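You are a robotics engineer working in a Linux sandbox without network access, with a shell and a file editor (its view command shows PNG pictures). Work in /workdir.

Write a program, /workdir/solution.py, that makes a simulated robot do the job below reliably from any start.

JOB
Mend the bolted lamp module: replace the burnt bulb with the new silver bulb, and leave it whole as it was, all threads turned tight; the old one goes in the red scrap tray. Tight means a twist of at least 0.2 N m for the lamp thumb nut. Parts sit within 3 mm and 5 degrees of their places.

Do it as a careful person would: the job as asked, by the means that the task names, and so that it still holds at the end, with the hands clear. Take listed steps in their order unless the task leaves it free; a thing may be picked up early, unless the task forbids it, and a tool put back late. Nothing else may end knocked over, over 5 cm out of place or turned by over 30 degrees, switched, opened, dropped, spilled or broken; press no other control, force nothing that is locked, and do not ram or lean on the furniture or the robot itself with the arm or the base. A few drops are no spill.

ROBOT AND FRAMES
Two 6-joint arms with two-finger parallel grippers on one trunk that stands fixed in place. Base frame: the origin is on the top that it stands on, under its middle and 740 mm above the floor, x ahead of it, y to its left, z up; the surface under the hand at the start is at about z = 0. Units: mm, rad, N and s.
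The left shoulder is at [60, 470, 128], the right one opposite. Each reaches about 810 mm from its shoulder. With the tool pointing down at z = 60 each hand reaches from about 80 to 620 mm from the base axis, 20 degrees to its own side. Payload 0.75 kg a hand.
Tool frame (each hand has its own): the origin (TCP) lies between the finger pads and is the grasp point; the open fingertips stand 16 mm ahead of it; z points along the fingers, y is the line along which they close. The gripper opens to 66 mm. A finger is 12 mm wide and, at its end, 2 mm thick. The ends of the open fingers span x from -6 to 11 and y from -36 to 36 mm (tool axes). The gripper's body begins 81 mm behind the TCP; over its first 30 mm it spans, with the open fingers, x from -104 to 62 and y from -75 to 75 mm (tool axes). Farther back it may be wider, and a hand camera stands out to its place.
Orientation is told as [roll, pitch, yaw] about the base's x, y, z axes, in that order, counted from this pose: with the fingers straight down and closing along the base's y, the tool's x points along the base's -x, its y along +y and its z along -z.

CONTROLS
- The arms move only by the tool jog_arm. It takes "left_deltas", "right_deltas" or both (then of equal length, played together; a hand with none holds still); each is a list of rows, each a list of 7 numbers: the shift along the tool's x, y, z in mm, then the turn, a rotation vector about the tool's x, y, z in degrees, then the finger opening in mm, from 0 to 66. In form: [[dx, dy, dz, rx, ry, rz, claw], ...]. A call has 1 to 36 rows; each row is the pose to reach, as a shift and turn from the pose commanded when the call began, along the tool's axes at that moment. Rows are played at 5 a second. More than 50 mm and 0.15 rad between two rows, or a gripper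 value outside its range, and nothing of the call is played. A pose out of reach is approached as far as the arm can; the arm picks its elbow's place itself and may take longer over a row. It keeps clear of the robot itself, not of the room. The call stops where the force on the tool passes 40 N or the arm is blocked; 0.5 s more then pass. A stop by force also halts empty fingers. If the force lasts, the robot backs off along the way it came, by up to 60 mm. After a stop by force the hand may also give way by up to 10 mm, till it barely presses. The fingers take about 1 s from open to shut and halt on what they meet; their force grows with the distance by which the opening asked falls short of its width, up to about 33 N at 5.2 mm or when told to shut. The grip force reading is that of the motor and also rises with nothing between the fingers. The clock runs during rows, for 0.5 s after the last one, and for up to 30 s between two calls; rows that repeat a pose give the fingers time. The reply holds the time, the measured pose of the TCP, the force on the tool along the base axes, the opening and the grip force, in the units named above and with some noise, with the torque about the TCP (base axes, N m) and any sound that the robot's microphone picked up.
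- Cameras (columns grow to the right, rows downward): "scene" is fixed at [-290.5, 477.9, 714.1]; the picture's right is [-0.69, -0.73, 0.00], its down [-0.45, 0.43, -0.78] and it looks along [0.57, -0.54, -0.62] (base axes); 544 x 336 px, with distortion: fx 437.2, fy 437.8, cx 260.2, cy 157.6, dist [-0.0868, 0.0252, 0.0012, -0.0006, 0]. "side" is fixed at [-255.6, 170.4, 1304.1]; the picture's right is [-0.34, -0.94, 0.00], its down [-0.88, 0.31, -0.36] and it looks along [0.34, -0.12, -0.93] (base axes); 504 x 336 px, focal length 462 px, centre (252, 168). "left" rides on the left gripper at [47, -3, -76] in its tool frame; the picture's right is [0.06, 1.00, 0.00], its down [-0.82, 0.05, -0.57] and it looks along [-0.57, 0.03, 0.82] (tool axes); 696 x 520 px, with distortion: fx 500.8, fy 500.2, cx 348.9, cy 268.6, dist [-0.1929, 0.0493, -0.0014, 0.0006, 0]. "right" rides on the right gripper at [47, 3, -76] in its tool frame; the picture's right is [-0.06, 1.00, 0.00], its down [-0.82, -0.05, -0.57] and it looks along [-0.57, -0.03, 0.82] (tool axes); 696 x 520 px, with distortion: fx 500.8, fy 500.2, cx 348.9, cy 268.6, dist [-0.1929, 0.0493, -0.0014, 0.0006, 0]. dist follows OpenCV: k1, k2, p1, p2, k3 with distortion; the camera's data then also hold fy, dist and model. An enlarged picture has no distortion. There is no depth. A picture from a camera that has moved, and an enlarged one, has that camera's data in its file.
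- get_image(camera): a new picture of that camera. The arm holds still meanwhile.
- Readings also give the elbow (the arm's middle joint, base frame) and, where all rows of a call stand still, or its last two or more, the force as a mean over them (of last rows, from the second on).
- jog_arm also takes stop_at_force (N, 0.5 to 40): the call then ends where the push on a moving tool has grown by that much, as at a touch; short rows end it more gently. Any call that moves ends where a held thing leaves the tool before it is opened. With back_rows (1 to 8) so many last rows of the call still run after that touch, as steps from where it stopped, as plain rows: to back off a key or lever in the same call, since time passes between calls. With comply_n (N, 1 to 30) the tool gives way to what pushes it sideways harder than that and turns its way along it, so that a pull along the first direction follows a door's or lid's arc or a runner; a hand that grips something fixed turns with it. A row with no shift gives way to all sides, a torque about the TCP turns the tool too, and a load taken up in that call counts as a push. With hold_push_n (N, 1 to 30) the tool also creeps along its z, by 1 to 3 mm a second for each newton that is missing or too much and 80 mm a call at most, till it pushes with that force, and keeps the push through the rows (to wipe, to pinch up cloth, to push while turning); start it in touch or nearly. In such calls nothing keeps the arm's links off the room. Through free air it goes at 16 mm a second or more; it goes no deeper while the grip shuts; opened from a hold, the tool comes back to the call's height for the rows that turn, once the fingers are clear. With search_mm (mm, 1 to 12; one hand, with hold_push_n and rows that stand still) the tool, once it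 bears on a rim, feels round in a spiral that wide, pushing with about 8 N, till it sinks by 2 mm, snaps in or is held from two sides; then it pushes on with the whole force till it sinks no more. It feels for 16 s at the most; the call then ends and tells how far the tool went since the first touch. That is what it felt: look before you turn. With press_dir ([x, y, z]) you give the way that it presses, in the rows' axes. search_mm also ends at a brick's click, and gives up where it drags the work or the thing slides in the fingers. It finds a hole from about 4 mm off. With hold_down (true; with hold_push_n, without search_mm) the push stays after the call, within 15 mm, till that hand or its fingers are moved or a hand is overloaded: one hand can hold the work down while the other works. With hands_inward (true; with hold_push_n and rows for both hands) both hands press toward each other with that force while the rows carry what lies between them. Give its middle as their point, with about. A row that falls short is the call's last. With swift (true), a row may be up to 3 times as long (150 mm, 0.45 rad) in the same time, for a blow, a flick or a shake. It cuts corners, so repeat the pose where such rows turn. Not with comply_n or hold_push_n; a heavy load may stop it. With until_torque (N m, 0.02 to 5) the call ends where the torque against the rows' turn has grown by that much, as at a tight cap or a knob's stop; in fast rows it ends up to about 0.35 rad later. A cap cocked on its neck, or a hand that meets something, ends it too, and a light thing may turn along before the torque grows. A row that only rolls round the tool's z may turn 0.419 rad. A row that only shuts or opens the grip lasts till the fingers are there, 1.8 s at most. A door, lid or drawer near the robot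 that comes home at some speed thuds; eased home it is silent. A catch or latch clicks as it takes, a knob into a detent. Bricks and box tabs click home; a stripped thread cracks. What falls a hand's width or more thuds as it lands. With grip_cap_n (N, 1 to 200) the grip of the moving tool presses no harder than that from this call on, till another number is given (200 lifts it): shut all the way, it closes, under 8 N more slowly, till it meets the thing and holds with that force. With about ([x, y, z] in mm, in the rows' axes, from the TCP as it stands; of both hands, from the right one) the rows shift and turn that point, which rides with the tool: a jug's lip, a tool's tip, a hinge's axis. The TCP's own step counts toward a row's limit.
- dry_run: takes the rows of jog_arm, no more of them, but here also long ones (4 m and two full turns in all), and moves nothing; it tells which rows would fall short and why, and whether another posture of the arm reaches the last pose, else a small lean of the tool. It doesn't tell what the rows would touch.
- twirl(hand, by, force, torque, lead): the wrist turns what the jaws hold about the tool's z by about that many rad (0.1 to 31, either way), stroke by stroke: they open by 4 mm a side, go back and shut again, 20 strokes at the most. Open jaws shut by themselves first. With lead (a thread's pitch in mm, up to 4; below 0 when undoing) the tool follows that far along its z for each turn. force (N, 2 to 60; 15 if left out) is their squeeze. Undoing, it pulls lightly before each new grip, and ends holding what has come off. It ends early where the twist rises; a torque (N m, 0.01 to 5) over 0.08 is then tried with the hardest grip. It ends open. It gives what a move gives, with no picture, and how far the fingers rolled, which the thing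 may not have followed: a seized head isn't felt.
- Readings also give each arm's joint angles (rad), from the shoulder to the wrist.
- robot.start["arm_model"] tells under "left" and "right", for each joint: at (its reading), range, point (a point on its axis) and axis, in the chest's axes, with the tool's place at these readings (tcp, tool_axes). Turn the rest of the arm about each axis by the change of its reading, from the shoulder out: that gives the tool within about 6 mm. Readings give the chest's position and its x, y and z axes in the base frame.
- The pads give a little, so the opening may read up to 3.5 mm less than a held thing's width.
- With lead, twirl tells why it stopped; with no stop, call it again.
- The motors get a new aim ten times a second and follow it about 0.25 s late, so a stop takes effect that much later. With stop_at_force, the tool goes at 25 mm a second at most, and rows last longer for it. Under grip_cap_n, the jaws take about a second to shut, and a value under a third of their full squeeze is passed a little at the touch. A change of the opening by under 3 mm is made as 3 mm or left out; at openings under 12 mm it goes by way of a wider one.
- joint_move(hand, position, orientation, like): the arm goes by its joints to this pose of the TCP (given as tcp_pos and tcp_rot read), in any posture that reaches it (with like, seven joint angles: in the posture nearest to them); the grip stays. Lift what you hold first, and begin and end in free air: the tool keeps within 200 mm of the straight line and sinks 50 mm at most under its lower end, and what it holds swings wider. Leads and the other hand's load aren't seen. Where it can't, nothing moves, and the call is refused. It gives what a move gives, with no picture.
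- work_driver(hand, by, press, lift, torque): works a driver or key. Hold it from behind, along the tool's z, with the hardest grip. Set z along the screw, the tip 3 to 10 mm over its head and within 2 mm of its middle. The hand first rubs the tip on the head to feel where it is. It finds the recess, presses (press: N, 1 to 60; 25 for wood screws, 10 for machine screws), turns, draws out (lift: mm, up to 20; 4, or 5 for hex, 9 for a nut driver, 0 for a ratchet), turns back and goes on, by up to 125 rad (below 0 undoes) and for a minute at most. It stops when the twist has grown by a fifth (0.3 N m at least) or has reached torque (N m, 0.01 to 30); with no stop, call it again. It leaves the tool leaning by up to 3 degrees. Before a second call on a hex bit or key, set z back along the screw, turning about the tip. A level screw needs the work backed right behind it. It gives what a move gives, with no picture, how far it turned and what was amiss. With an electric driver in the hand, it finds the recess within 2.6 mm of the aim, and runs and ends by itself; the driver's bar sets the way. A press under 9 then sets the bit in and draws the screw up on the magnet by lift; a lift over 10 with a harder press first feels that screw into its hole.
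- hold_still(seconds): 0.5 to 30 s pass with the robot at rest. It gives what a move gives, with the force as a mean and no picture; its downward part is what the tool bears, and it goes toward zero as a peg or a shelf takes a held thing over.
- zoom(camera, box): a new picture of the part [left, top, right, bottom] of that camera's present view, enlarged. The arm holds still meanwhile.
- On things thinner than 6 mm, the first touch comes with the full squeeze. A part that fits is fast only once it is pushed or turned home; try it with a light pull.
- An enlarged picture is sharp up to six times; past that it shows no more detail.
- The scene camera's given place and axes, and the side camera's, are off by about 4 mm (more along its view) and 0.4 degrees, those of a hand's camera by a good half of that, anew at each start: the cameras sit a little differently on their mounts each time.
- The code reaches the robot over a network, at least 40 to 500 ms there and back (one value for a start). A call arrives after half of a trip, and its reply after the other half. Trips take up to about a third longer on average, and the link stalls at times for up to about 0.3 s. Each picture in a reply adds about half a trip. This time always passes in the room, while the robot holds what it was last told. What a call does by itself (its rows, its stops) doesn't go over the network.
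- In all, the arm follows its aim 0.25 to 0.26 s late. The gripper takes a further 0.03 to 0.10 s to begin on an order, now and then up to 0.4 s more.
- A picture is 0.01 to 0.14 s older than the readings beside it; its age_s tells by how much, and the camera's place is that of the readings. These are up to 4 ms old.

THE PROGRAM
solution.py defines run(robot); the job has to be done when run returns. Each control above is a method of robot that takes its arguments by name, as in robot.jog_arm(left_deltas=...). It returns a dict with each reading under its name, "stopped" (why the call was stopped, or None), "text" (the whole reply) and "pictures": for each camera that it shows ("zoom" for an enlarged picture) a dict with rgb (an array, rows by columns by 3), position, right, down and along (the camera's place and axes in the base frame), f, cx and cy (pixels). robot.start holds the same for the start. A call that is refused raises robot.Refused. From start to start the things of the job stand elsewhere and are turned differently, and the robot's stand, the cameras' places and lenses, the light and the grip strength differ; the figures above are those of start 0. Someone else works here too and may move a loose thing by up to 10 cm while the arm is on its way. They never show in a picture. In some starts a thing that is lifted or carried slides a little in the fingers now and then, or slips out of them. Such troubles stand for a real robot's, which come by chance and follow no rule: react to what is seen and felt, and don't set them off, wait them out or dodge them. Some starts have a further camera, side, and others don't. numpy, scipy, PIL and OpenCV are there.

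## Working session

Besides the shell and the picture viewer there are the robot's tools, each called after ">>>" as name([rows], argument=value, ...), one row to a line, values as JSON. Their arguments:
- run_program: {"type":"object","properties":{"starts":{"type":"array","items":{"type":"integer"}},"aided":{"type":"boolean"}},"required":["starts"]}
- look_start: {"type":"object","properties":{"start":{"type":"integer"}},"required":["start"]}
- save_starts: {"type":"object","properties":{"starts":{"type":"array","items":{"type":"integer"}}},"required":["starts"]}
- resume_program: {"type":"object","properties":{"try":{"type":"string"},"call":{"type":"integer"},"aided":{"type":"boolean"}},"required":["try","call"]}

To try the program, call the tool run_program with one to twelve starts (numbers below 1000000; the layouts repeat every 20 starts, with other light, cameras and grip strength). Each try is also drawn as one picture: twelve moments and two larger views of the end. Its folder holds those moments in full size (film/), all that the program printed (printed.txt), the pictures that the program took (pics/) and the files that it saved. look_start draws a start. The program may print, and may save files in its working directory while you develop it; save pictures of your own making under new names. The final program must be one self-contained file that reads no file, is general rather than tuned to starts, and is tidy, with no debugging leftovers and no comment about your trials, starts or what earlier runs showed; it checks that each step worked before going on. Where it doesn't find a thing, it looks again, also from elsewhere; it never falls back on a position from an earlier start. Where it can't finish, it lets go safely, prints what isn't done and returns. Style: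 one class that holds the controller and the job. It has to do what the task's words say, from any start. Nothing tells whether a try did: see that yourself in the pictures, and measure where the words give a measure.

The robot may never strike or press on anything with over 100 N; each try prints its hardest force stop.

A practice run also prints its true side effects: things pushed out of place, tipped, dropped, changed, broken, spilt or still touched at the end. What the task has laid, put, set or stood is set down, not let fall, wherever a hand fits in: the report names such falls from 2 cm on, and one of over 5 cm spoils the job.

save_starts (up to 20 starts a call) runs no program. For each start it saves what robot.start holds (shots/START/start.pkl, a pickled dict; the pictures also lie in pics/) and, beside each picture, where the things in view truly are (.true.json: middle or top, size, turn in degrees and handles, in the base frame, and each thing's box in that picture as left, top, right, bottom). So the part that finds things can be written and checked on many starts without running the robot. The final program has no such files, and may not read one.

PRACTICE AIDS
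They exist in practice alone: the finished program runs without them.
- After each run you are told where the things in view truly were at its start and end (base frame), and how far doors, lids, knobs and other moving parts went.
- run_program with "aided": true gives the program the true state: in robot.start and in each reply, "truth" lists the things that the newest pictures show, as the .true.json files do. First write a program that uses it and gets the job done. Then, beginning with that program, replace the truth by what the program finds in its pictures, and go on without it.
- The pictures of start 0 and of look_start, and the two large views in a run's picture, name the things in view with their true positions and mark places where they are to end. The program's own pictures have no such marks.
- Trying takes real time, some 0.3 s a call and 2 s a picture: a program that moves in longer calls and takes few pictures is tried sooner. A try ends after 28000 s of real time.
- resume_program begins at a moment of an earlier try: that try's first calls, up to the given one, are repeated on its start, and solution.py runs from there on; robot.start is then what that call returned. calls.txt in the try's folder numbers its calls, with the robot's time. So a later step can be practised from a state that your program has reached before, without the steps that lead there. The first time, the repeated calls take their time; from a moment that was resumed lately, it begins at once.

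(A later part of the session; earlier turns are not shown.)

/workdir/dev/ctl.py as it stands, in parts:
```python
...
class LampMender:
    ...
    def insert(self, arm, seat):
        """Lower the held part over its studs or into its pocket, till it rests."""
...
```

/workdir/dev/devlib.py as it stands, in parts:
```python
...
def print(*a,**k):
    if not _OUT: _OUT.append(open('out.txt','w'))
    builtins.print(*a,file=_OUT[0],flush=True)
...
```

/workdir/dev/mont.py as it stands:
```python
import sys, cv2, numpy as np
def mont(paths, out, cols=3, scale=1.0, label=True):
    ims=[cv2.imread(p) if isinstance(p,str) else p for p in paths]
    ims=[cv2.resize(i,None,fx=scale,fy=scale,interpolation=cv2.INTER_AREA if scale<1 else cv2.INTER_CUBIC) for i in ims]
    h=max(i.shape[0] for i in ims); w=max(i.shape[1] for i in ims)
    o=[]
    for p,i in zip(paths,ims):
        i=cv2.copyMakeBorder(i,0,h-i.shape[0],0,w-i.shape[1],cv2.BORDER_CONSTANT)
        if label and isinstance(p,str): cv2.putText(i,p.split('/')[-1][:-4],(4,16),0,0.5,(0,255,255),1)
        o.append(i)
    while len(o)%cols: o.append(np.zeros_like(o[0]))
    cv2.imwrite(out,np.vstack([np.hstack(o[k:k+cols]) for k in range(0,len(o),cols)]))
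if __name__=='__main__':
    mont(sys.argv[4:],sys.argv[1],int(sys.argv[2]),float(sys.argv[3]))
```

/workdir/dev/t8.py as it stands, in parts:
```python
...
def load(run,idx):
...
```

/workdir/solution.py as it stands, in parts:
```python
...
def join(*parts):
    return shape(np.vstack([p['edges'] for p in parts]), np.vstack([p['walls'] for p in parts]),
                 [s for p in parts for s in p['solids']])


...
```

>>> run_program(starts=[900,901,902,903,904,905,906,907,908,909], aided=false)

```text
start 900: the program ran to its end; ended at 1379 s after 651 calls; force stops 0; side effects: none; picture: runs/048_start900/film.png
truly, at the start (base frame, mm): new silver bulb middle [193.0, 210.0, 28.0], turned -50.0 degrees; bulb clamp middle [250.0, 50.0, 39.0], turned -90.0 degrees; heat shield middle [250.0, 50.0, 72.0], turned -90.0 degrees; spacer sleeve middle [250.0, 92.0, 49.0], turned -90.0 degrees; lamp thumb nut middle [250.0, 92.0, 79.0], turned -90.0 degrees; lamp thumb nut middle [250.0, 8.0, 79.0], turned -90.0 degrees; burnt bulb middle [250.0, 50.0, 52.0], turned -90.0 degrees; red scrap tray top [270.0, -240.0, 4.0], turned -90.0 degrees; red scrap tray middle [270.0, -240.0, 18.0], turned -90.0 degrees; lamp module leaflet middle [522.0, 135.0, 133.0], turned -89.0 degrees
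truly, at the end (base frame, mm): new silver bulb middle [250.0, 50.0, 52.0], turned -90.0 degrees; bulb clamp middle [250.0, 50.0, 39.0], turned -91.0 degrees; heat shield middle [250.0, 49.0, 73.0], turned -91.0 degrees; spacer sleeve middle [249.0, 92.0, 49.0], turned -45.0 degrees; lamp thumb nut middle [250.0, 92.0, 79.0], turned -158.0 degrees; lamp thumb nut middle [250.0, 8.0, 79.0], turned 15.0 degrees; burnt bulb middle [269.0, -240.0, 32.0], turned -91.0 degrees; red scrap tray top [270.0, -240.0, 4.0], turned -90.0 degrees; red scrap tray middle [270.0, -240.0, 18.0], turned -90.0 degrees; lamp module leaflet middle [522.0, 135.0, 133.0], turned -89.0 degrees
The lamp module is mended, and the burnt bulb is in the scrap tray.

start 901: the program ran to its end; ended at 1622 s after 690 calls; force stops 0; side effects: none; picture: runs/048_start901/film.png
truly, at the start (base frame, mm): new silver bulb middle [183.0, 210.0, 28.0], turned -51.0 degrees; bulb clamp middle [250.0, 50.0, 39.0], turned -90.0 degrees; heat shield middle [250.0, 50.0, 72.0], turned -90.0 degrees; spacer sleeve middle [250.0, 92.0, 49.0], turned -90.0 degrees; lamp thumb nut middle [250.0, 92.0, 79.0], turned -90.0 degrees; lamp thumb nut middle [250.0, 8.0, 79.0], turned -90.0 degrees; burnt bulb middle [250.0, 50.0, 52.0], turned -90.0 degrees; red scrap tray top [270.0, -240.0, 4.0], turned -90.0 degrees; lamp module leaflet middle [464.0, 72.0, 133.0], turned -81.0 degrees; red scrap tray middle [270.0, -240.0, 18.0], turned -90.0 degrees
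truly, at the end (base frame, mm): new silver bulb middle [250.0, 50.0, 52.0], turned -90.0 degrees; bulb clamp middle [249.0, 50.0, 39.0], turned -90.0 degrees; heat shield middle [250.0, 49.0, 73.0], turned -90.0 degrees; spacer sleeve middle [250.0, 92.0, 49.0], turned -90.0 degrees; lamp thumb nut middle [250.0, 92.0, 79.0], turned 17.0 degrees; lamp thumb nut middle [250.0, 8.0, 79.0], turned 16.0 degrees; burnt bulb middle [269.0, -241.0, 32.0], turned -90.0 degrees; red scrap tray top [270.0, -240.0, 4.0], turned -90.0 degrees; red scrap tray middle [270.0, -240.0, 18.0], turned -90.0 degrees; lamp module leaflet middle [464.0, 72.0, 133.0], turned -81.0 degrees
The lamp module is mended, and the burnt bulb is in the scrap tray.

start 902: the program ran to its end; ended at 1449 s after 642 calls; force stops 0; side effects: none; picture: runs/048_start902/film.png
truly, at the start (base frame, mm): new silver bulb middle [197.0, 258.0, 28.0], turned -145.0 degrees; bulb clamp middle [150.0, 100.0, 39.0], turned -90.0 degrees; heat shield middle [150.0, 100.0, 72.0], turned -90.0 degrees; spacer sleeve middle [150.0, 58.0, 49.0], turned -90.0 degrees; lamp thumb nut middle [150.0, 142.0, 79.0], turned -90.0 degrees; lamp thumb nut middle [150.0, 58.0, 79.0], turned -90.0 degrees; burnt bulb middle [150.0, 100.0, 52.0], turned -90.0 degrees; red scrap tray top [170.0, -190.0, 4.0], turned -90.0 degrees; lamp module leaflet middle [387.0, 164.0, 133.0], turned -96.0 degrees; red scrap tray middle [170.0, -190.0, 18.0], turned -90.0 degrees
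truly, at the end (base frame, mm): new silver bulb middle [150.0, 100.0, 52.0], turned 179.0 degrees; bulb clamp middle [150.0, 100.0, 39.0], turned -90.0 degrees; heat shield middle [151.0, 99.0, 73.0], turned -90.0 degrees; spacer sleeve middle [150.0, 58.0, 49.0], turned -91.0 degrees; lamp thumb nut middle [150.0, 142.0, 79.0], turned 10.0 degrees; lamp thumb nut middle [150.0, 58.0, 79.0], turned -24.0 degrees; burnt bulb middle [170.0, -189.0, 32.0], turned -120.0 degrees; red scrap tray top [170.0, -190.0, 4.0], turned -90.0 degrees; lamp module leaflet middle [387.0, 164.0, 133.0], turned -96.0 degrees; red scrap tray middle [170.0, -190.0, 18.0], turned -90.0 degrees
The lamp module is mended, and the burnt bulb is in the scrap tray.

start 903: the program ran to its end; ended at 1381 s after 712 calls; force stops 0; side effects: none; picture: runs/048_start903/film.png
truly, at the start (base frame, mm): new silver bulb middle [128.0, 69.0, 28.0], turned -150.0 degrees; bulb clamp middle [250.0, -50.0, 39.0], turned -90.0 degrees; heat shield middle [250.0, -50.0, 72.0], turned -90.0 degrees; spacer sleeve middle [250.0, -8.0, 49.0], turned -90.0 degrees; spacer sleeve middle [250.0, -92.0, 49.0], turned -90.0 degrees; lamp thumb nut middle [250.0, -8.0, 79.0], turned -90.0 degrees; lamp thumb nut middle [250.0, -92.0, 79.0], turned -90.0 degrees; burnt bulb middle [250.0, -50.0, 52.0], turned -90.0 degrees; red scrap tray top [270.0, -340.0, 4.0], turned -90.0 degrees; red scrap tray middle [270.0, -340.0, 18.0], turned -90.0 degrees; lamp module leaflet middle [508.0, -76.0, 133.0], turned -106.0 degrees
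truly, at the end (base frame, mm): new silver bulb middle [250.0, -50.0, 52.0], turned 180.0 degrees; bulb clamp middle [250.0, -51.0, 39.0], turned -91.0 degrees; heat shield middle [251.0, -51.0, 73.0], turned -90.0 degrees; spacer sleeve middle [251.0, -8.0, 49.0], turned -91.0 degrees; spacer sleeve middle [250.0, -93.0, 49.0], turned -91.0 degrees; lamp thumb nut middle [250.0, -8.0, 79.0], turned 23.0 degrees; lamp thumb nut middle [250.0, -92.0, 79.0], turned 10.0 degrees; burnt bulb middle [270.0, -343.0, 32.0], turned -90.0 degrees; red scrap tray top [270.0, -340.0, 4.0], turned -90.0 degrees; red scrap tray middle [270.0, -340.0, 18.0], turned -90.0 degrees
The lamp module is mended, and the burnt bulb is in the scrap tray.

start 904: the program ran to its end; ended at 1619 s after 665 calls; force stops 0; side effects: none; picture: runs/048_start904/film.png
truly, at the start (base frame, mm): new silver bulb middle [159.0, 174.0, 28.0], turned 161.0 degrees; bulb clamp middle [150.0, 0.0, 39.0], turned -90.0 degrees; heat shield middle [150.0, 0.0, 72.0], turned -90.0 degrees; spacer sleeve middle [150.0, -42.0, 49.0], turned -90.0 degrees; lamp thumb nut middle [150.0, 42.0, 79.0], turned -90.0 degrees; lamp thumb nut middle [150.0, -42.0, 79.0], turned -90.0 degrees; burnt bulb middle [150.0, 0.0, 52.0], turned -90.0 degrees; red scrap tray top [170.0, -290.0, 4.0], turned -90.0 degrees; lamp module leaflet middle [446.0, 36.0, 133.0], turned -94.0 degrees; red scrap tray middle [170.0, -290.0, 18.0], turned -90.0 degrees
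truly, at the end (base frame, mm): new silver bulb middle [150.0, 0.0, 52.0], turned 180.0 degrees; bulb clamp middle [151.0, -1.0, 39.0], turned -90.0 degrees; heat shield middle [150.0, 0.0, 73.0], turned -90.0 degrees; spacer sleeve middle [150.0, -43.0, 49.0], turned -90.0 degrees; lamp thumb nut middle [150.0, 42.0, 79.0], turned -4.0 degrees; lamp thumb nut middle [150.0, -42.0, 79.0], turned 11.0 degrees; burnt bulb middle [170.0, -293.0, 32.0], turned -90.0 degrees; red scrap tray top [170.0, -290.0, 4.0], turned -90.0 degrees; red scrap tray middle [170.0, -290.0, 18.0], turned -90.0 degrees; lamp module leaflet middle [446.0, 36.0, 133.0], turned -94.0 degrees
The lamp module is mended, and the burnt bulb is in the scrap tray.

start 905: the program ran to its end; ended at 1339 s after 693 calls; force stops 0; side effects: none; picture: runs/048_start905/film.png
truly, at the start (base frame, mm): new silver bulb middle [196.0, 239.0, 28.0], turned 157.0 degrees; bulb clamp middle [150.0, 100.0, 39.0], turned -90.0 degrees; heat shield middle [150.0, 100.0, 72.0], turned -90.0 degrees; spacer sleeve middle [150.0, 142.0, 49.0], turned -90.0 degrees; spacer sleeve middle [150.0, 58.0, 49.0], turned -90.0 degrees; lamp thumb nut middle [150.0, 142.0, 79.0], turned -90.0 degrees; lamp thumb nut middle [150.0, 58.0, 79.0], turned -90.0 degrees; burnt bulb middle [150.0, 100.0, 52.0], turned -90.0 degrees; red scrap tray top [170.0, -190.0, 4.0], turned -90.0 degrees; lamp module leaflet middle [389.0, 139.0, 133.0], turned -104.0 degrees; red scrap tray middle [170.0, -190.0, 18.0], turned -90.0 degrees
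truly, at the end (base frame, mm): new silver bulb middle [150.0, 100.0, 52.0], turned 179.0 degrees; bulb clamp middle [150.0, 100.0, 39.0], turned -91.0 degrees; heat shield middle [150.0, 100.0, 73.0], turned -91.0 degrees; spacer sleeve middle [150.0, 141.0, 49.0], turned 152.0 degrees; spacer sleeve middle [149.0, 57.0, 49.0], turned -91.0 degrees; lamp thumb nut middle [150.0, 142.0, 79.0], turned -7.0 degrees; lamp thumb nut middle [150.0, 58.0, 79.0], turned -22.0 degrees; burnt bulb middle [169.0, -190.0, 32.0], turned -120.0 degrees; red scrap tray top [170.0, -190.0, 4.0], turned -90.0 degrees; red scrap tray middle [170.0, -190.0, 18.0], turned -90.0 degrees; lamp module leaflet middle [389.0, 139.0, 133.0], turned -104.0 degrees
The lamp module is mended, and the burnt bulb is in the scrap tray.

start 906: the program ran to its end; ended at 1363 s after 648 calls; force stops 0; side effects: none; picture: runs/048_start906/film.png
truly, at the start (base frame, mm): new silver bulb middle [310.0, 301.0, 28.0], turned -90.0 degrees; bulb clamp middle [250.0, 50.0, 39.0], turned -90.0 degrees; heat shield middle [250.0, 50.0, 72.0], turned -90.0 degrees; spacer sleeve middle [250.0, 8.0, 49.0], turned -90.0 degrees; lamp thumb nut middle [250.0, 92.0, 79.0], turned -90.0 degrees; lamp thumb nut middle [250.0, 8.0, 79.0], turned -90.0 degrees; burnt bulb middle [250.0, 50.0, 52.0], turned -90.0 degrees; red scrap tray top [270.0, -240.0, 4.0], turned -90.0 degrees; lamp module leaflet middle [522.0, -22.0, 133.0], turned -87.0 degrees; red scrap tray middle [270.0, -240.0, 18.0], turned -90.0 degrees
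truly, at the end (base frame, mm): new silver bulb middle [250.0, 50.0, 52.0], turned -90.0 degrees; bulb clamp middle [250.0, 49.0, 39.0], turned -91.0 degrees; heat shield middle [250.0, 50.0, 73.0], turned -91.0 degrees; spacer sleeve middle [250.0, 8.0, 49.0], turned -90.0 degrees; lamp thumb nut middle [250.0, 92.0, 79.0], turned 1.0 degrees; lamp thumb nut middle [250.0, 8.0, 79.0], turned 173.0 degrees; burnt bulb middle [269.0, -240.0, 32.0], turned -90.0 degrees; red scrap tray top [270.0, -240.0, 4.0], turned -90.0 degrees; red scrap tray middle [270.0, -240.0, 18.0], turned -90.0 degrees
The lamp module is mended, and the burnt bulb is in the scrap tray.

start 907: the program ran to its end; ended at 1535 s after 658 calls; force stops 0; side effects: none; picture: runs/048_start907/film.png
truly, at the start (base frame, mm): new silver bulb middle [369.0, 60.0, 28.0], turned -122.0 degrees; bulb clamp middle [250.0, 0.0, 39.0], turned -90.0 degrees; heat shield middle [250.0, 0.0, 72.0], turned -90.0 degrees; lamp thumb nut middle [250.0, 42.0, 79.0], turned -90.0 degrees; lamp thumb nut middle [250.0, -42.0, 79.0], turned -90.0 degrees; burnt bulb middle [250.0, 0.0, 52.0], turned -90.0 degrees; red scrap tray top [270.0, -290.0, 4.0], turned -90.0 degrees; red scrap tray middle [270.0, -290.0, 18.0], turned -90.0 degrees; lamp module leaflet middle [529.0, -66.0, 133.0], turned -87.0 degrees
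truly, at the end (base frame, mm): new silver bulb middle [250.0, 0.0, 52.0], turned -90.0 degrees; bulb clamp middle [249.0, 1.0, 39.0], turned -90.0 degrees; heat shield middle [251.0, 0.0, 73.0], turned -90.0 degrees; lamp thumb nut middle [250.0, 42.0, 79.0], turned -130.0 degrees; lamp thumb nut middle [250.0, -42.0, 79.0], turned 26.0 degrees; burnt bulb middle [268.0, -290.0, 32.0], turned -90.0 degrees; red scrap tray top [270.0, -290.0, 4.0], turned -90.0 degrees; red scrap tray middle [270.0, -290.0, 18.0], turned -90.0 degrees
The lamp module is mended, and the burnt bulb is in the scrap tray.

start 908: the program ran to its end; ended at 1272 s after 658 calls; force stops 0; side effects: none; picture: runs/048_start908/film.png
truly, at the start (base frame, mm): new silver bulb middle [165.0, -34.0, 28.0], turned 7.0 degrees; bulb clamp middle [200.0, 100.0, 39.0], turned -90.0 degrees; heat shield middle [200.0, 100.0, 72.0], turned -90.0 degrees; spacer sleeve middle [200.0, 58.0, 49.0], turned -90.0 degrees; lamp thumb nut middle [200.0, 142.0, 79.0], turned -90.0 degrees; lamp thumb nut middle [200.0, 58.0, 79.0], turned -90.0 degrees; burnt bulb middle [200.0, 100.0, 52.0], turned -90.0 degrees; red scrap tray top [220.0, -190.0, 4.0], turned -90.0 degrees; lamp module leaflet middle [412.0, 230.0, 133.0], turned -85.0 degrees; red scrap tray middle [220.0, -190.0, 18.0], turned -90.0 degrees
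truly, at the end (base frame, mm): new silver bulb middle [200.0, 100.0, 52.0], turned 0.0 degrees; bulb clamp middle [200.0, 99.0, 39.0], turned -90.0 degrees; heat shield middle [200.0, 100.0, 73.0], turned -90.0 degrees; spacer sleeve middle [199.0, 58.0, 49.0], turned -90.0 degrees; lamp thumb nut middle [200.0, 142.0, 79.0], turned 0.0 degrees; lamp thumb nut middle [200.0, 58.0, 79.0], turned -138.0 degrees; burnt bulb middle [219.0, -190.0, 32.0], turned -120.0 degrees; red scrap tray top [220.0, -190.0, 4.0], turned -90.0 degrees; lamp module leaflet middle [412.0, 230.0, 133.0], turned -85.0 degrees; red scrap tray middle [220.0, -190.0, 18.0], turned -90.0 degrees
The lamp module is mended, and the burnt bulb is in the scrap tray.

start 909: the program ran to its end; ended at 1386 s after 630 calls; force stops 0; side effects: none; picture: runs/048_start909/film.png
truly, at the start (base frame, mm): new silver bulb middle [91.0, 194.0, 28.0], turned -24.0 degrees; bulb clamp middle [150.0, 50.0, 39.0], turned -90.0 degrees; heat shield middle [150.0, 50.0, 72.0], turned -90.0 degrees; spacer sleeve middle [150.0, 92.0, 49.0], turned -90.0 degrees; lamp thumb nut middle [150.0, 92.0, 79.0], turned -90.0 degrees; lamp thumb nut middle [150.0, 8.0, 79.0], turned -90.0 degrees; burnt bulb middle [150.0, 50.0, 52.0], turned -90.0 degrees; red scrap tray top [170.0, -240.0, 4.0], turned -90.0 degrees; lamp module leaflet middle [384.0, 15.0, 133.0], turned -98.0 degrees; red scrap tray middle [170.0, -240.0, 18.0], turned -90.0 degrees
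truly, at the end (base frame, mm): new silver bulb middle [150.0, 50.0, 52.0], turned 0.0 degrees; bulb clamp middle [150.0, 50.0, 39.0], turned -91.0 degrees; heat shield middle [151.0, 50.0, 73.0], turned -91.0 degrees; spacer sleeve middle [151.0, 92.0, 49.0], turned -104.0 degrees; lamp thumb nut middle [150.0, 92.0, 79.0], turned -14.0 degrees; lamp thumb nut middle [150.0, 8.0, 79.0], turned 13.0 degrees; burnt bulb middle [169.0, -243.0, 32.0], turned -90.0 degrees; red scrap tray top [170.0, -240.0, 4.0], turned -90.0 degrees; red scrap tray middle [170.0, -240.0, 18.0], turned -90.0 degrees; lamp module leaflet middle [384.0, 15.0, 133.0], turned -98.0 degrees
The lamp module is mended, and the burnt bulb is in the scrap tray.
```

```bash
cd /workdir && cmp solution.py dev/old/solution_048.py && cmp solution.py runs/048_start900/solution.py && echo SAME
```

```text
SAME
```

>>> run_program(starts=[910,911,912,913,914,915,916,917,918,919], aided=false)

```text
start 910: the program ran to its end; ended at 1295 s after 682 calls; force stops 0; side effects: none; picture: runs/049_start910/film.png
truly, at the start (base frame, mm): new silver bulb middle [276.0, 194.0, 28.0], turned -163.0 degrees; bulb clamp middle [200.0, 50.0, 39.0], turned -90.0 degrees; heat shield middle [200.0, 50.0, 72.0], turned -90.0 degrees; spacer sleeve middle [200.0, 92.0, 49.0], turned -90.0 degrees; lamp thumb nut middle [200.0, 92.0, 79.0], turned -90.0 degrees; lamp thumb nut middle [200.0, 8.0, 79.0], turned -90.0 degrees; burnt bulb middle [200.0, 50.0, 52.0], turned -90.0 degrees; red scrap tray top [220.0, -240.0, 4.0], turned -90.0 degrees; lamp module leaflet middle [479.0, 2.0, 133.0], turned -88.0 degrees; red scrap tray middle [220.0, -240.0, 18.0], turned -90.0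 degrees
truly, at the end (base frame, mm): new silver bulb middle [200.0, 50.0, 52.0], turned 180.0 degrees; bulb clamp middle [199.0, 49.0, 39.0], turned -90.0 degrees; heat shield middle [199.0, 51.0, 73.0], turned -90.0 degrees; spacer sleeve middle [200.0, 92.0, 49.0], turned -95.0 degrees; lamp thumb nut middle [200.0, 92.0, 79.0], turned 12.0 degrees; lamp thumb nut middle [200.0, 8.0, 79.0], turned 26.0 degrees; burnt bulb middle [219.0, -240.0, 32.0], turned -90.0 degrees; red scrap tray top [220.0, -240.0, 4.0], turned -90.0 degrees; red scrap tray middle [220.0, -240.0, 18.0], turned -90.0 degrees
The lamp module is mended, and the burnt bulb is in the scrap tray.

start 911: the program ran to its end; ended at 1306 s after 675 calls; force stops 0; side effects: none; picture: runs/049_start911/film.png
truly, at the start (base frame, mm): new silver bulb middle [264.0, 127.0, 28.0], turned -150.0 degrees; bulb clamp middle [250.0, -50.0, 39.0], turned -90.0 degrees; heat shield middle [250.0, -50.0, 72.0], turned -90.0 degrees; lamp thumb nut middle [250.0, -8.0, 79.0], turned -90.0 degrees; lamp thumb nut middle [250.0, -92.0, 79.0], turned -90.0 degrees; burnt bulb middle [250.0, -50.0, 52.0], turned -90.0 degrees; red scrap tray top [270.0, -340.0, 4.0], turned -90.0 degrees; red scrap tray middle [270.0, -340.0, 18.0], turned -90.0 degrees; lamp module leaflet middle [509.0, -75.0, 133.0], turned -88.0 degrees
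truly, at the end (base frame, mm): new silver bulb middle [250.0, -50.0, 52.0], turned 180.0 degrees; bulb clamp middle [250.0, -50.0, 39.0], turned -91.0 degrees; heat shield middle [251.0, -51.0, 73.0], turned -90.0 degrees; spacer sleeve middle [251.0, -8.0, 49.0], turned -89.0 degrees; spacer sleeve middle [249.0, -92.0, 49.0], turned -90.0 degrees; lamp thumb nut middle [250.0, -8.0, 79.0], turned 19.0 degrees; lamp thumb nut middle [250.0, -92.0, 79.0], turned 29.0 degrees; burnt bulb middle [270.0, -340.0, 32.0], turned -90.0 degrees; red scrap tray top [270.0, -340.0, 4.0], turned -90.0 degrees; red scrap tray middle [270.0, -340.0, 18.0], turned -90.0 degrees; lamp module leaflet middle [509.0, -75.0, 133.0], turned -88.0 degrees
The lamp module is mended, and the burnt bulb is in the scrap tray.

start 912: the program ran to its end; ended at 1421 s after 684 calls; force stops 0; side effects: none; picture: runs/049_start912/film.png
truly, at the start (base frame, mm): new silver bulb middle [195.0, 403.0, 28.0], turned -165.0 degrees; bulb clamp middle [200.0, 150.0, 39.0], turned -90.0 degrees; heat shield middle [200.0, 150.0, 72.0], turned -90.0 degrees; spacer sleeve middle [200.0, 192.0, 49.0], turned -90.0 degrees; spacer sleeve middle [200.0, 108.0, 49.0], turned -90.0 degrees; lamp thumb nut middle [200.0, 192.0, 79.0], turned -90.0 degrees; lamp thumb nut middle [200.0, 108.0, 79.0], turned -90.0 degrees; burnt bulb middle [200.0, 150.0, 52.0], turned -90.0 degrees; red scrap tray top [220.0, -140.0, 4.0], turned -90.0 degrees; lamp module leaflet middle [399.0, 182.0, 133.0], turned -102.0 degrees; red scrap tray middle [220.0, -140.0, 18.0], turned -90.0 degrees
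truly, at the end (base frame, mm): new silver bulb middle [200.0, 150.0, 52.0], turned 180.0 degrees; bulb clamp middle [200.0, 149.0, 39.0], turned -90.0 degrees; heat shield middle [200.0, 150.0, 73.0], turned -91.0 degrees; spacer sleeve middle [200.0, 193.0, 49.0], turned -73.0 degrees; spacer sleeve middle [199.0, 108.0, 49.0], turned -90.0 degrees; lamp thumb nut middle [200.0, 192.0, 79.0], turned -150.0 degrees; lamp thumb nut middle [200.0, 108.0, 79.0], turned -141.0 degrees; burnt bulb middle [220.0, -139.0, 32.0], turned -149.0 degrees; red scrap tray top [220.0, -140.0, 4.0], turned -90.0 degrees; lamp module leaflet middle [399.0, 182.0, 133.0], turned -102.0 degrees; red scrap tray middle [220.0, -140.0, 18.0], turned -90.0 degrees
The lamp module is mended, and the burnt bulb is in the scrap tray.

start 913: the program ran to its end; ended at 1286 s after 659 calls; force stops 0; side effects: none; picture: runs/049_start913/film.png
truly, at the start (base frame, mm): new silver bulb middle [191.0, 192.0, 28.0], turned -39.0 degrees; bulb clamp middle [100.0, 50.0, 39.0], turned -90.0 degrees; heat shield middle [100.0, 50.0, 72.0], turned -90.0 degrees; spacer sleeve middle [100.0, 92.0, 49.0], turned -90.0 degrees; lamp thumb nut middle [100.0, 92.0, 79.0], turned -90.0 degrees; lamp thumb nut middle [100.0, 8.0, 79.0], turned -90.0 degrees; burnt bulb middle [100.0, 50.0, 52.0], turned -90.0 degrees; red scrap tray top [120.0, -240.0, 4.0], turned -90.0 degrees; lamp module leaflet middle [381.0, -83.0, 133.0], turned -80.0 degrees; red scrap tray middle [120.0, -240.0, 18.0], turned -90.0 degrees
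truly, at the end (base frame, mm): new silver bulb middle [100.0, 50.0, 52.0], turned 0.0 degrees; bulb clamp middle [99.0, 51.0, 39.0], turned -91.0 degrees; heat shield middle [101.0, 50.0, 73.0], turned -90.0 degrees; spacer sleeve middle [101.0, 91.0, 49.0], turned -91.0 degrees; lamp thumb nut middle [100.0, 92.0, 79.0], turned -125.0 degrees; lamp thumb nut middle [100.0, 8.0, 79.0], turned -158.0 degrees; burnt bulb middle [119.0, -239.0, 32.0], turned -90.0 degrees; red scrap tray top [120.0, -240.0, 4.0], turned -90.0 degrees; red scrap tray middle [120.0, -240.0, 18.0], turned -90.0 degrees; lamp module leaflet middle [381.0, -83.0, 133.0], turned -80.0 degrees
The lamp module is mended, and the burnt bulb is in the scrap tray.

start 914: the program ran to its end; ended at 1275 s after 685 calls; force stops 0; side effects: none; picture: runs/049_start914/film.png
truly, at the start (base frame, mm): new silver bulb middle [252.0, 313.0, 28.0], turned -152.0 degrees; bulb clamp middle [150.0, 100.0, 39.0], turned -90.0 degrees; heat shield middle [150.0, 100.0, 72.0], turned -90.0 degrees; spacer sleeve middle [150.0, 58.0, 49.0], turned -90.0 degrees; lamp thumb nut middle [150.0, 142.0, 79.0], turned -90.0 degrees; lamp thumb nut middle [150.0, 58.0, 79.0], turned -90.0 degrees; burnt bulb middle [150.0, 100.0, 52.0], turned -90.0 degrees; red scrap tray top [170.0, -190.0, 4.0], turned -90.0 degrees; lamp module leaflet middle [423.0, 227.0, 133.0], turned -90.0 degrees; red scrap tray middle [170.0, -190.0, 18.0], turned -90.0 degrees
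truly, at the end (base frame, mm): new silver bulb middle [150.0, 100.0, 52.0], turned 180.0 degrees; bulb clamp middle [150.0, 101.0, 39.0], turned -91.0 degrees; heat shield middle [151.0, 99.0, 73.0], turned -90.0 degrees; spacer sleeve middle [150.0, 58.0, 49.0], turned -91.0 degrees; lamp thumb nut middle [150.0, 142.0, 79.0], turned -155.0 degrees; lamp thumb nut middle [150.0, 58.0, 79.0], turned 20.0 degrees; burnt bulb middle [170.0, -188.0, 32.0], turned -120.0 degrees; red scrap tray top [170.0, -190.0, 4.0], turned -90.0 degrees; lamp module leaflet middle [423.0, 227.0, 133.0], turned -90.0 degrees; red scrap tray middle [170.0, -190.0, 18.0], turned -90.0 degrees
The lamp module is mended, and the burnt bulb is in the scrap tray.

start 915: the program ran to its end; ended at 1499 s after 642 calls; force stops 0; side effects: none; picture: runs/049_start915/film.png
truly, at the start (base frame, mm): new silver bulb middle [101.0, 254.0, 28.0], turned -151.0 degrees; bulb clamp middle [150.0, 100.0, 39.0], turned -90.0 degrees; heat shield middle [150.0, 100.0, 72.0], turned -90.0 degrees; spacer sleeve middle [150.0, 142.0, 49.0], turned -90.0 degrees; lamp thumb nut middle [150.0, 142.0, 79.0], turned -90.0 degrees; lamp thumb nut middle [150.0, 58.0, 79.0], turned -90.0 degrees; burnt bulb middle [150.0, 100.0, 52.0], turned -90.0 degrees; red scrap tray top [170.0, -190.0, 4.0], turned -90.0 degrees; red scrap tray middle [170.0, -190.0, 18.0], turned -90.0 degrees
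truly, at the end (base frame, mm): new silver bulb middle [150.0, 100.0, 52.0], turned 180.0 degrees; bulb clamp middle [150.0, 100.0, 39.0], turned -91.0 degrees; heat shield middle [151.0, 100.0, 73.0], turned -90.0 degrees; spacer sleeve middle [150.0, 142.0, 49.0], turned -164.0 degrees; lamp thumb nut middle [150.0, 142.0, 79.0], turned -144.0 degrees; lamp thumb nut middle [150.0, 58.0, 79.0], turned -144.0 degrees; burnt bulb middle [170.0, -191.0, 32.0], turned -121.0 degrees; red scrap tray top [170.0, -190.0, 4.0], turned -90.0 degrees; red scrap tray middle [170.0, -190.0, 18.0], turned -90.0 degrees; lamp module leaflet middle [383.0, -2.0, 133.0], turned -91.0 degrees
The lamp module is mended, and the burnt bulb is in the scrap tray.

start 916: the program ran to its end; ended at 1445 s after 665 calls; force stops 0; side effects: none; picture: runs/049_start916/film.png
truly, at the start (base frame, mm): new silver bulb middle [346.0, 175.0, 28.0], turned 129.0 degrees; bulb clamp middle [300.0, 0.0, 39.0], turned -90.0 degrees; heat shield middle [300.0, 0.0, 72.0], turned -90.0 degrees; spacer sleeve middle [300.0, 42.0, 49.0], turned -90.0 degrees; spacer sleeve middle [300.0, -42.0, 49.0], turned -90.0 degrees; lamp thumb nut middle [300.0, 42.0, 79.0], turned -90.0 degrees; lamp thumb nut middle [300.0, -42.0, 79.0], turned -90.0 degrees; burnt bulb middle [300.0, 0.0, 52.0], turned -90.0 degrees; red scrap tray top [320.0, -290.0, 4.0], turned -90.0 degrees; red scrap tray middle [320.0, -290.0, 18.0], turned -90.0 degrees; lamp module leaflet middle [590.0, 96.0, 133.0], turned -93.0 degrees
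truly, at the end (base frame, mm): new silver bulb middle [300.0, 0.0, 52.0], turned 90.0 degrees; bulb clamp middle [300.0, 0.0, 39.0], turned -91.0 degrees; heat shield middle [300.0, 0.0, 73.0], turned -91.0 degrees; spacer sleeve middle [299.0, -42.0, 49.0], turned -90.0 degrees; lamp thumb nut middle [300.0, 42.0, 79.0], turned -157.0 degrees; lamp thumb nut middle [300.0, -42.0, 79.0], turned -32.0 degrees; burnt bulb middle [319.0, -290.0, 32.0], turned -90.0 degrees; red scrap tray top [320.0, -290.0, 4.0], turned -90.0 degrees; red scrap tray middle [320.0, -290.0, 18.0], turned -90.0 degrees
The lamp module is mended, and the burnt bulb is in the scrap tray.

start 917: the program ran to its end; ended at 1343 s after 660 calls; force stops 0; side effects: none; picture: runs/049_start917/film.png
truly, at the start (base frame, mm): new silver bulb middle [174.0, 248.0, 28.0], turned -119.0 degrees; bulb clamp middle [150.0, 100.0, 39.0], turned -90.0 degrees; heat shield middle [150.0, 100.0, 72.0], turned -90.0 degrees; spacer sleeve middle [150.0, 142.0, 49.0], turned -90.0 degrees; lamp thumb nut middle [150.0, 142.0, 79.0], turned -90.0 degrees; lamp thumb nut middle [150.0, 58.0, 79.0], turned -90.0 degrees; burnt bulb middle [150.0, 100.0, 52.0], turned -90.0 degrees; red scrap tray top [170.0, -190.0, 4.0], turned -90.0 degrees; lamp module leaflet middle [443.0, -26.0, 133.0], turned -93.0 degrees; red scrap tray middle [170.0, -190.0, 18.0], turned -90.0 degrees
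truly, at the end (base frame, mm): new silver bulb middle [150.0, 100.0, 52.0], turned -90.0 degrees; bulb clamp middle [151.0, 99.0, 39.0], turned -90.0 degrees; heat shield middle [150.0, 99.0, 73.0], turned -91.0 degrees; spacer sleeve middle [151.0, 142.0, 49.0], turned -91.0 degrees; lamp thumb nut middle [150.0, 142.0, 79.0], turned -7.0 degrees; lamp thumb nut middle [150.0, 58.0, 79.0], turned -15.0 degrees; burnt bulb middle [170.0, -187.0, 32.0], turned -120.0 degrees; red scrap tray top [170.0, -190.0, 4.0], turned -90.0 degrees; red scrap tray middle [170.0, -190.0, 18.0], turned -90.0 degrees; lamp module leaflet middle [443.0, -26.0, 133.0], turned -93.0 degrees
The lamp module is mended, and the burnt bulb is in the scrap tray.

start 918: the program ran to its end; ended at 1317 s after 677 calls; force stops 0; side effects: none; picture: runs/049_start918/film.png
truly, at the start (base frame, mm): new silver bulb middle [231.0, 305.0, 28.0], turned -62.0 degrees; bulb clamp middle [250.0, 150.0, 39.0], turned -90.0 degrees; heat shield middle [250.0, 150.0, 72.0], turned -90.0 degrees; spacer sleeve middle [250.0, 192.0, 49.0], turned -90.0 degrees; spacer sleeve middle [250.0, 108.0, 49.0], turned -90.0 degrees; lamp thumb nut middle [250.0, 192.0, 79.0], turned -90.0 degrees; lamp thumb nut middle [250.0, 108.0, 79.0], turned -90.0 degrees; burnt bulb middle [250.0, 150.0, 52.0], turned -90.0 degrees; red scrap tray top [270.0, -140.0, 4.0], turned -90.0 degrees; red scrap tray middle [270.0, -140.0, 18.0], turned -90.0 degrees; lamp module leaflet middle [537.0, 169.0, 133.0], turned -88.0 degrees
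truly, at the end (base frame, mm): new silver bulb middle [250.0, 150.0, 52.0], turned -90.0 degrees; bulb clamp middle [251.0, 149.0, 39.0], turned -90.0 degrees; heat shield middle [250.0, 150.0, 73.0], turned -90.0 degrees; spacer sleeve middle [250.0, 107.0, 49.0], turned -91.0 degrees; lamp thumb nut middle [250.0, 192.0, 79.0], turned 24.0 degrees; lamp thumb nut middle [250.0, 108.0, 79.0], turned 16.0 degrees; burnt bulb middle [271.0, -120.0, 32.0], turned -150.0 degrees; red scrap tray top [270.0, -140.0, 4.0], turned -90.0 degrees; red scrap tray middle [270.0, -140.0, 18.0], turned -90.0 degrees; lamp module leaflet middle [537.0, 169.0, 133.0], turned -88.0 degrees
The lamp module is mended, and the burnt bulb is in the scrap tray.

start 919: the program ran to its end; ended at 1291 s after 680 calls; force stops 0; side effects: none; picture: runs/049_start919/film.png
truly, at the start (base frame, mm): new silver bulb middle [245.0, 222.0, 28.0], turned -134.0 degrees; bulb clamp middle [300.0, 50.0, 39.0], turned -90.0 degrees; heat shield middle [300.0, 50.0, 72.0], turned -90.0 degrees; spacer sleeve middle [300.0, 92.0, 49.0], turned -90.0 degrees; spacer sleeve middle [300.0, 8.0, 49.0], turned -90.0 degrees; lamp thumb nut middle [300.0, 92.0, 79.0], turned -90.0 degrees; lamp thumb nut middle [300.0, 8.0, 79.0], turned -90.0 degrees; burnt bulb middle [300.0, 50.0, 52.0], turned -90.0 degrees; red scrap tray top [320.0, -240.0, 4.0], turned -90.0 degrees; red scrap tray middle [320.0, -240.0, 18.0], turned -90.0 degrees; lamp module leaflet middle [536.0, -52.0, 133.0], turned -80.0 degrees
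truly, at the end (base frame, mm): new silver bulb middle [300.0, 50.0, 52.0], turned -90.0 degrees; bulb clamp middle [299.0, 50.0, 39.0], turned -90.0 degrees; heat shield middle [301.0, 49.0, 73.0], turned -90.0 degrees; lamp thumb nut middle [300.0, 92.0, 79.0], turned 11.0 degrees; lamp thumb nut middle [300.0, 8.0, 79.0], turned -16.0 degrees; burnt bulb middle [321.0, -241.0, 32.0], turned -120.0 degrees; red scrap tray top [320.0, -240.0, 4.0], turned -90.0 degrees; red scrap tray middle [320.0, -240.0, 18.0], turned -90.0 degrees
The lamp module is mended, and the burnt bulb is in the scrap tray.
```

```bash
cd /workdir && cmp solution.py dev/old/solution_048.py && echo SAME && cat > dev/t37.py <<'EOF'
# pictures taken with a tilted hand after the survey: inspections and searches
import glob,json,re,sys,numpy as np
for d in sorted(glob.glob('/workdir/runs/04[89]_start*')):
    out=[]
    for f in sorted(glob.glob(d+'/pics/*.json'),key=lambda s:int(s.split('/')[-1].split('_')[0])):
        n,cam=f.split('/')[-1][:-5].split('_')[:2]
        if cam not in('left','right') or int(n)<60: continue
        j=json.load(open(f)); z=j['along'][2]; h=j['position'][2]
        if abs(z+0.82)>0.07 and h>190: out.append(f'{n}{cam[0]}')
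    print(d.split('start')[1],len(out),' '.join(out))
EOF
python3 dev/t37.py
```

```text
SAME
900 6 282r 284r 290r 319l 322l 707r
901 9 286r 294r 297r 303r 310l 313l 315l 317l 748l
902 3 297r 299r 698l
903 3 286r 764r 766r
904 3 300r 723r 725r
905 3 291r 293r 748l
906 7 274r 279r 281r 287r 314l 317l 701r
907 3 297r 715r 717r
908 3 280r 282r 712l
909 2 289r 683l
910 2 299r 736l
911 9 284r 294l 301l 303l 313l 315l 331l 725r 727r
912 9 283l 285l 295l 306l 311l 313l 325l 736l 738l
913 2 287r 712l
914 3 285r 287r 740l
915 5 282r 284r 411l 413l 698l
916 3 284r 720r 722r
917 3 295r 298r 717l
918 3 292l 727l 729l
919 5 290r 296r 298r 734r 736r
```

View /workdir/runs/049_start915/film.png

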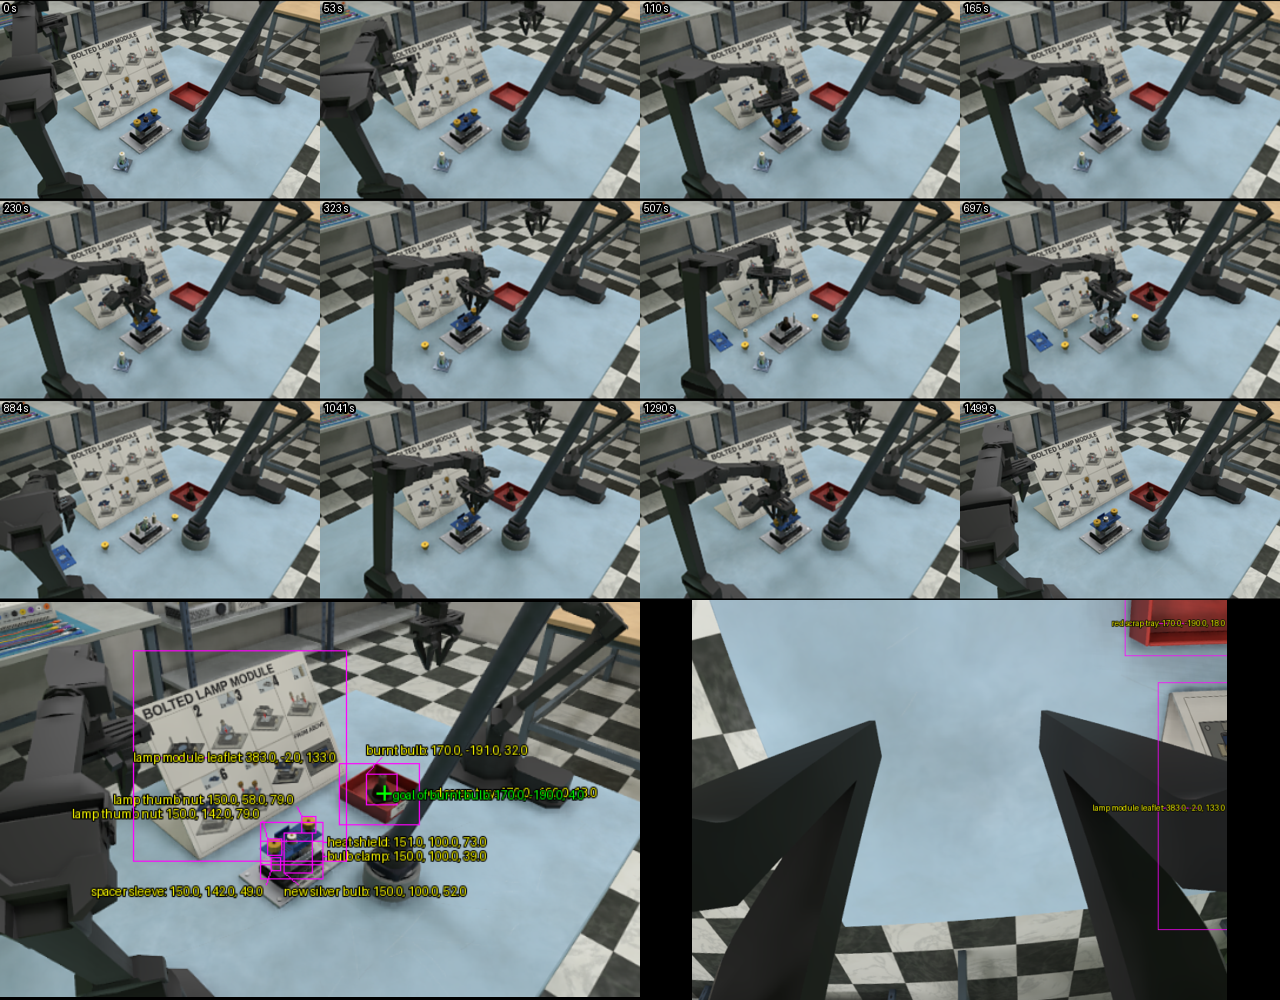

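```bash
cd /workdir && cat > dev/t38.py <<'EOF'
import glob,sys,cv2,numpy as np
sys.path.insert(0,'/workdir/dev')
from mont import mont
rows=[('048_start900',305),('048_start901',303),('048_start906',300),('049_start911',284),('049_start912',278),('049_start915',400),('049_start919',283)]
ims=[]
for run,a in rows:
    fs=sorted([f for f in glob.glob(f'/workdir/runs/{run}/pics/*.png') if int(f.split('/')[-1].split('_')[0])>=a],key=lambda s:int(s.split('/')[-1].split('_')[0]))[:9]
    for f in fs:
        i=cv2.resize(cv2.imread(f),None,fx=.3,fy=.3,interpolation=cv2.INTER_AREA); cv2.putText(i,run[-3:]+' '+f.split('/')[-1][:5],(3,13),0,.45,(0,255,255),1); ims.append(i)
mont(ims,'/workdir/view/m.png',9,1.0)
EOF
python3 dev/t38.py
```

```text
(no output)
```

View /workdir/view/m.png

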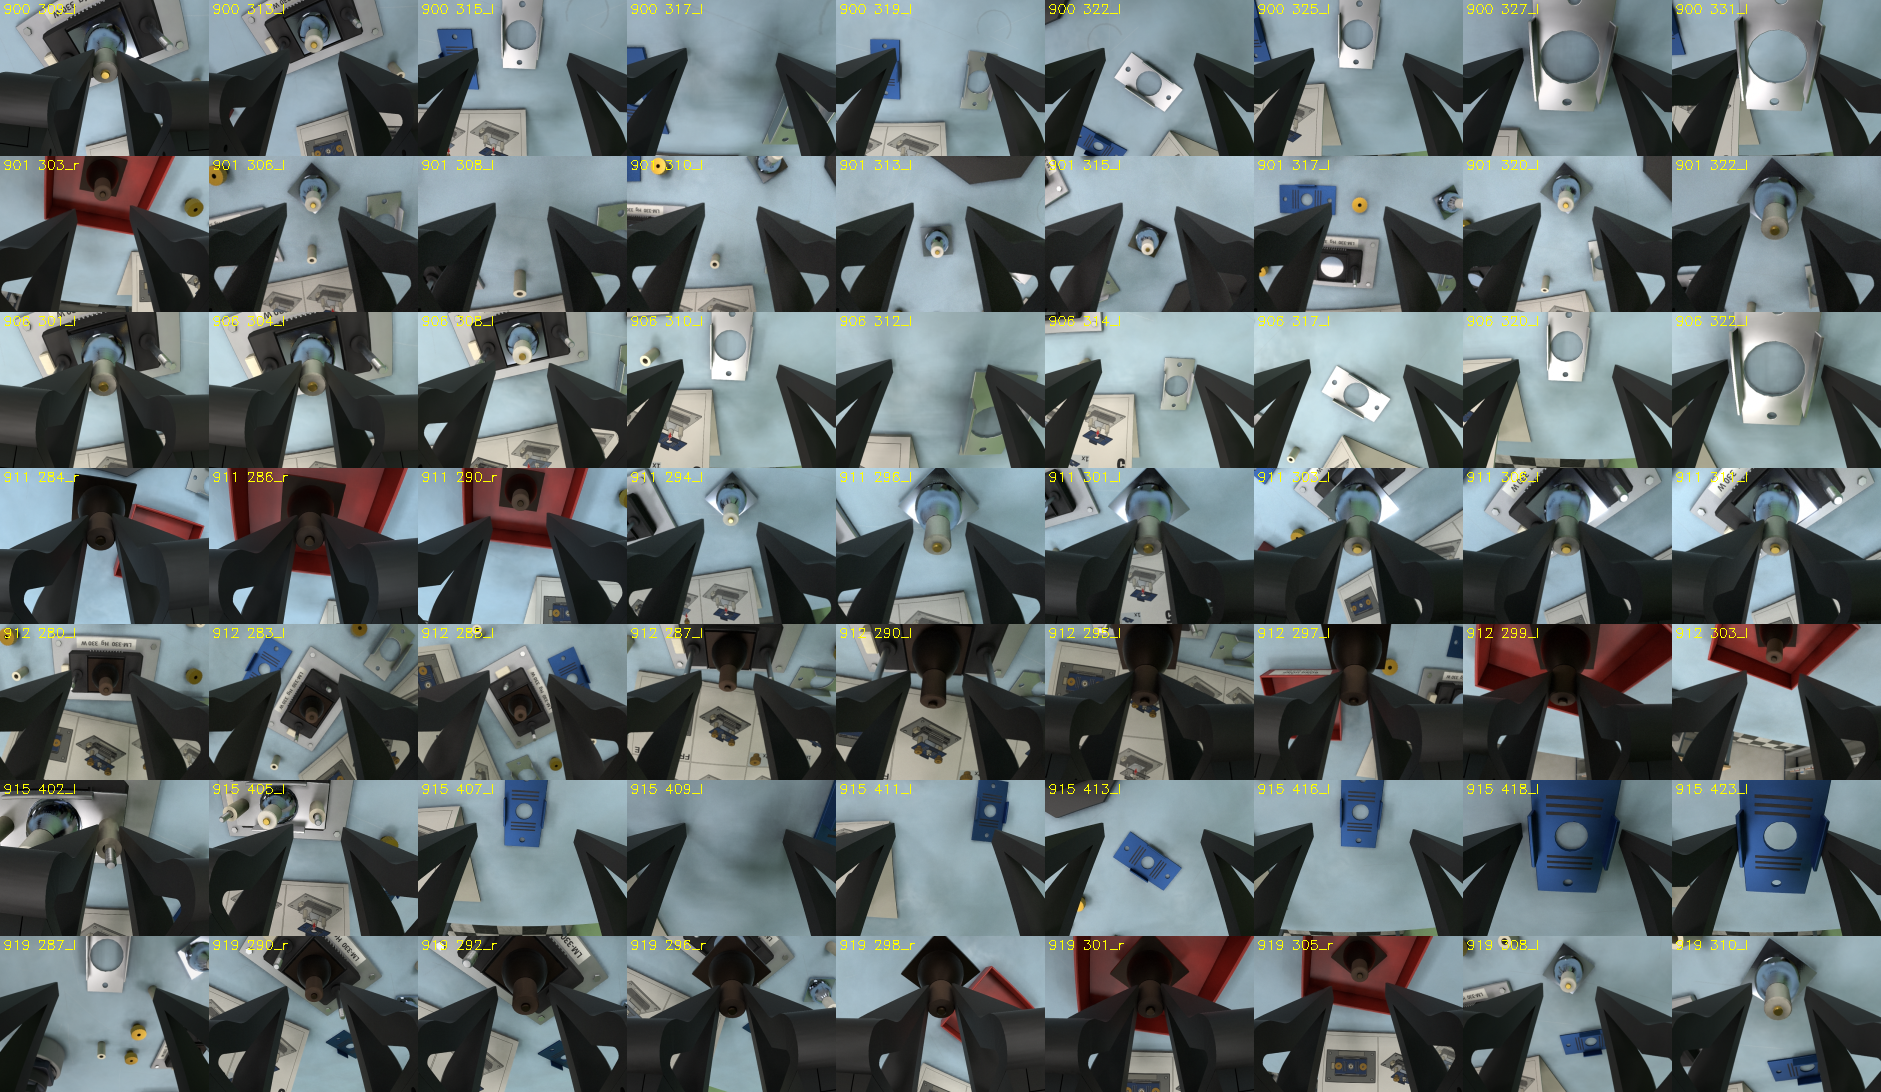

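```bash
cd /workdir && python3 dev/mont.py view/m.png 4 0.45 $(ls runs/049_start912/pics/*.png | awk -F/ '{split($NF,a,"_"); if (a[1]+0>=262 && a[1]+0<=287) print}'); sed -n 232,256p runs/049_start912/calls.txt | tr '\n' ';'; echo; sed -n 1,8p solution.py; cmp solution.py runs/049_start919/solution.py && echo FINAL_IS_TESTED
```

```text
232 508.8 s get_image;233 518.0 s jog_arm;234 518.2 s get_image;235 521.3 s jog_arm;236 521.5 s get_image;237 523.8 s jog_arm;238 525.1 s jog_arm;239 528.1 s jog_arm;240 529.6 s jog_arm;241 532.3 s jog_arm;242 532.5 s get_image;243 539.5 s jog_arm;244 539.7 s get_image;245 550.1 s jog_arm;246 550.3 s get_image;247 567.0 s jog_arm;248 567.2 s get_image;249 570.5 s jog_arm;250 570.7 s get_image;251 572.8 s jog_arm;252 574.5 s jog_arm;253 575.8 s jog_arm;254 579.1 s jog_arm;255 579.3 s get_image;256 583.8 s jog_arm;
"""Mend the bolted lamp module: take it apart, scrap the burnt bulb, and build it up again with the new one.

The arms' readings are some millimetres and degrees off, so every step goes by the hand cameras: the edges of the
known shapes are fitted to each picture. That tells where the things lie, how they sit in the fingers and, from the
fixed module, where the hand truly is. A thing that slips or is moved is looked for and taken up again as it lies.
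Units are mm and degrees; poses are 4 x 4 matrices in the base frame unless told otherwise.
"""
from contextlib import suppress
FINAL_IS_TESTED
```

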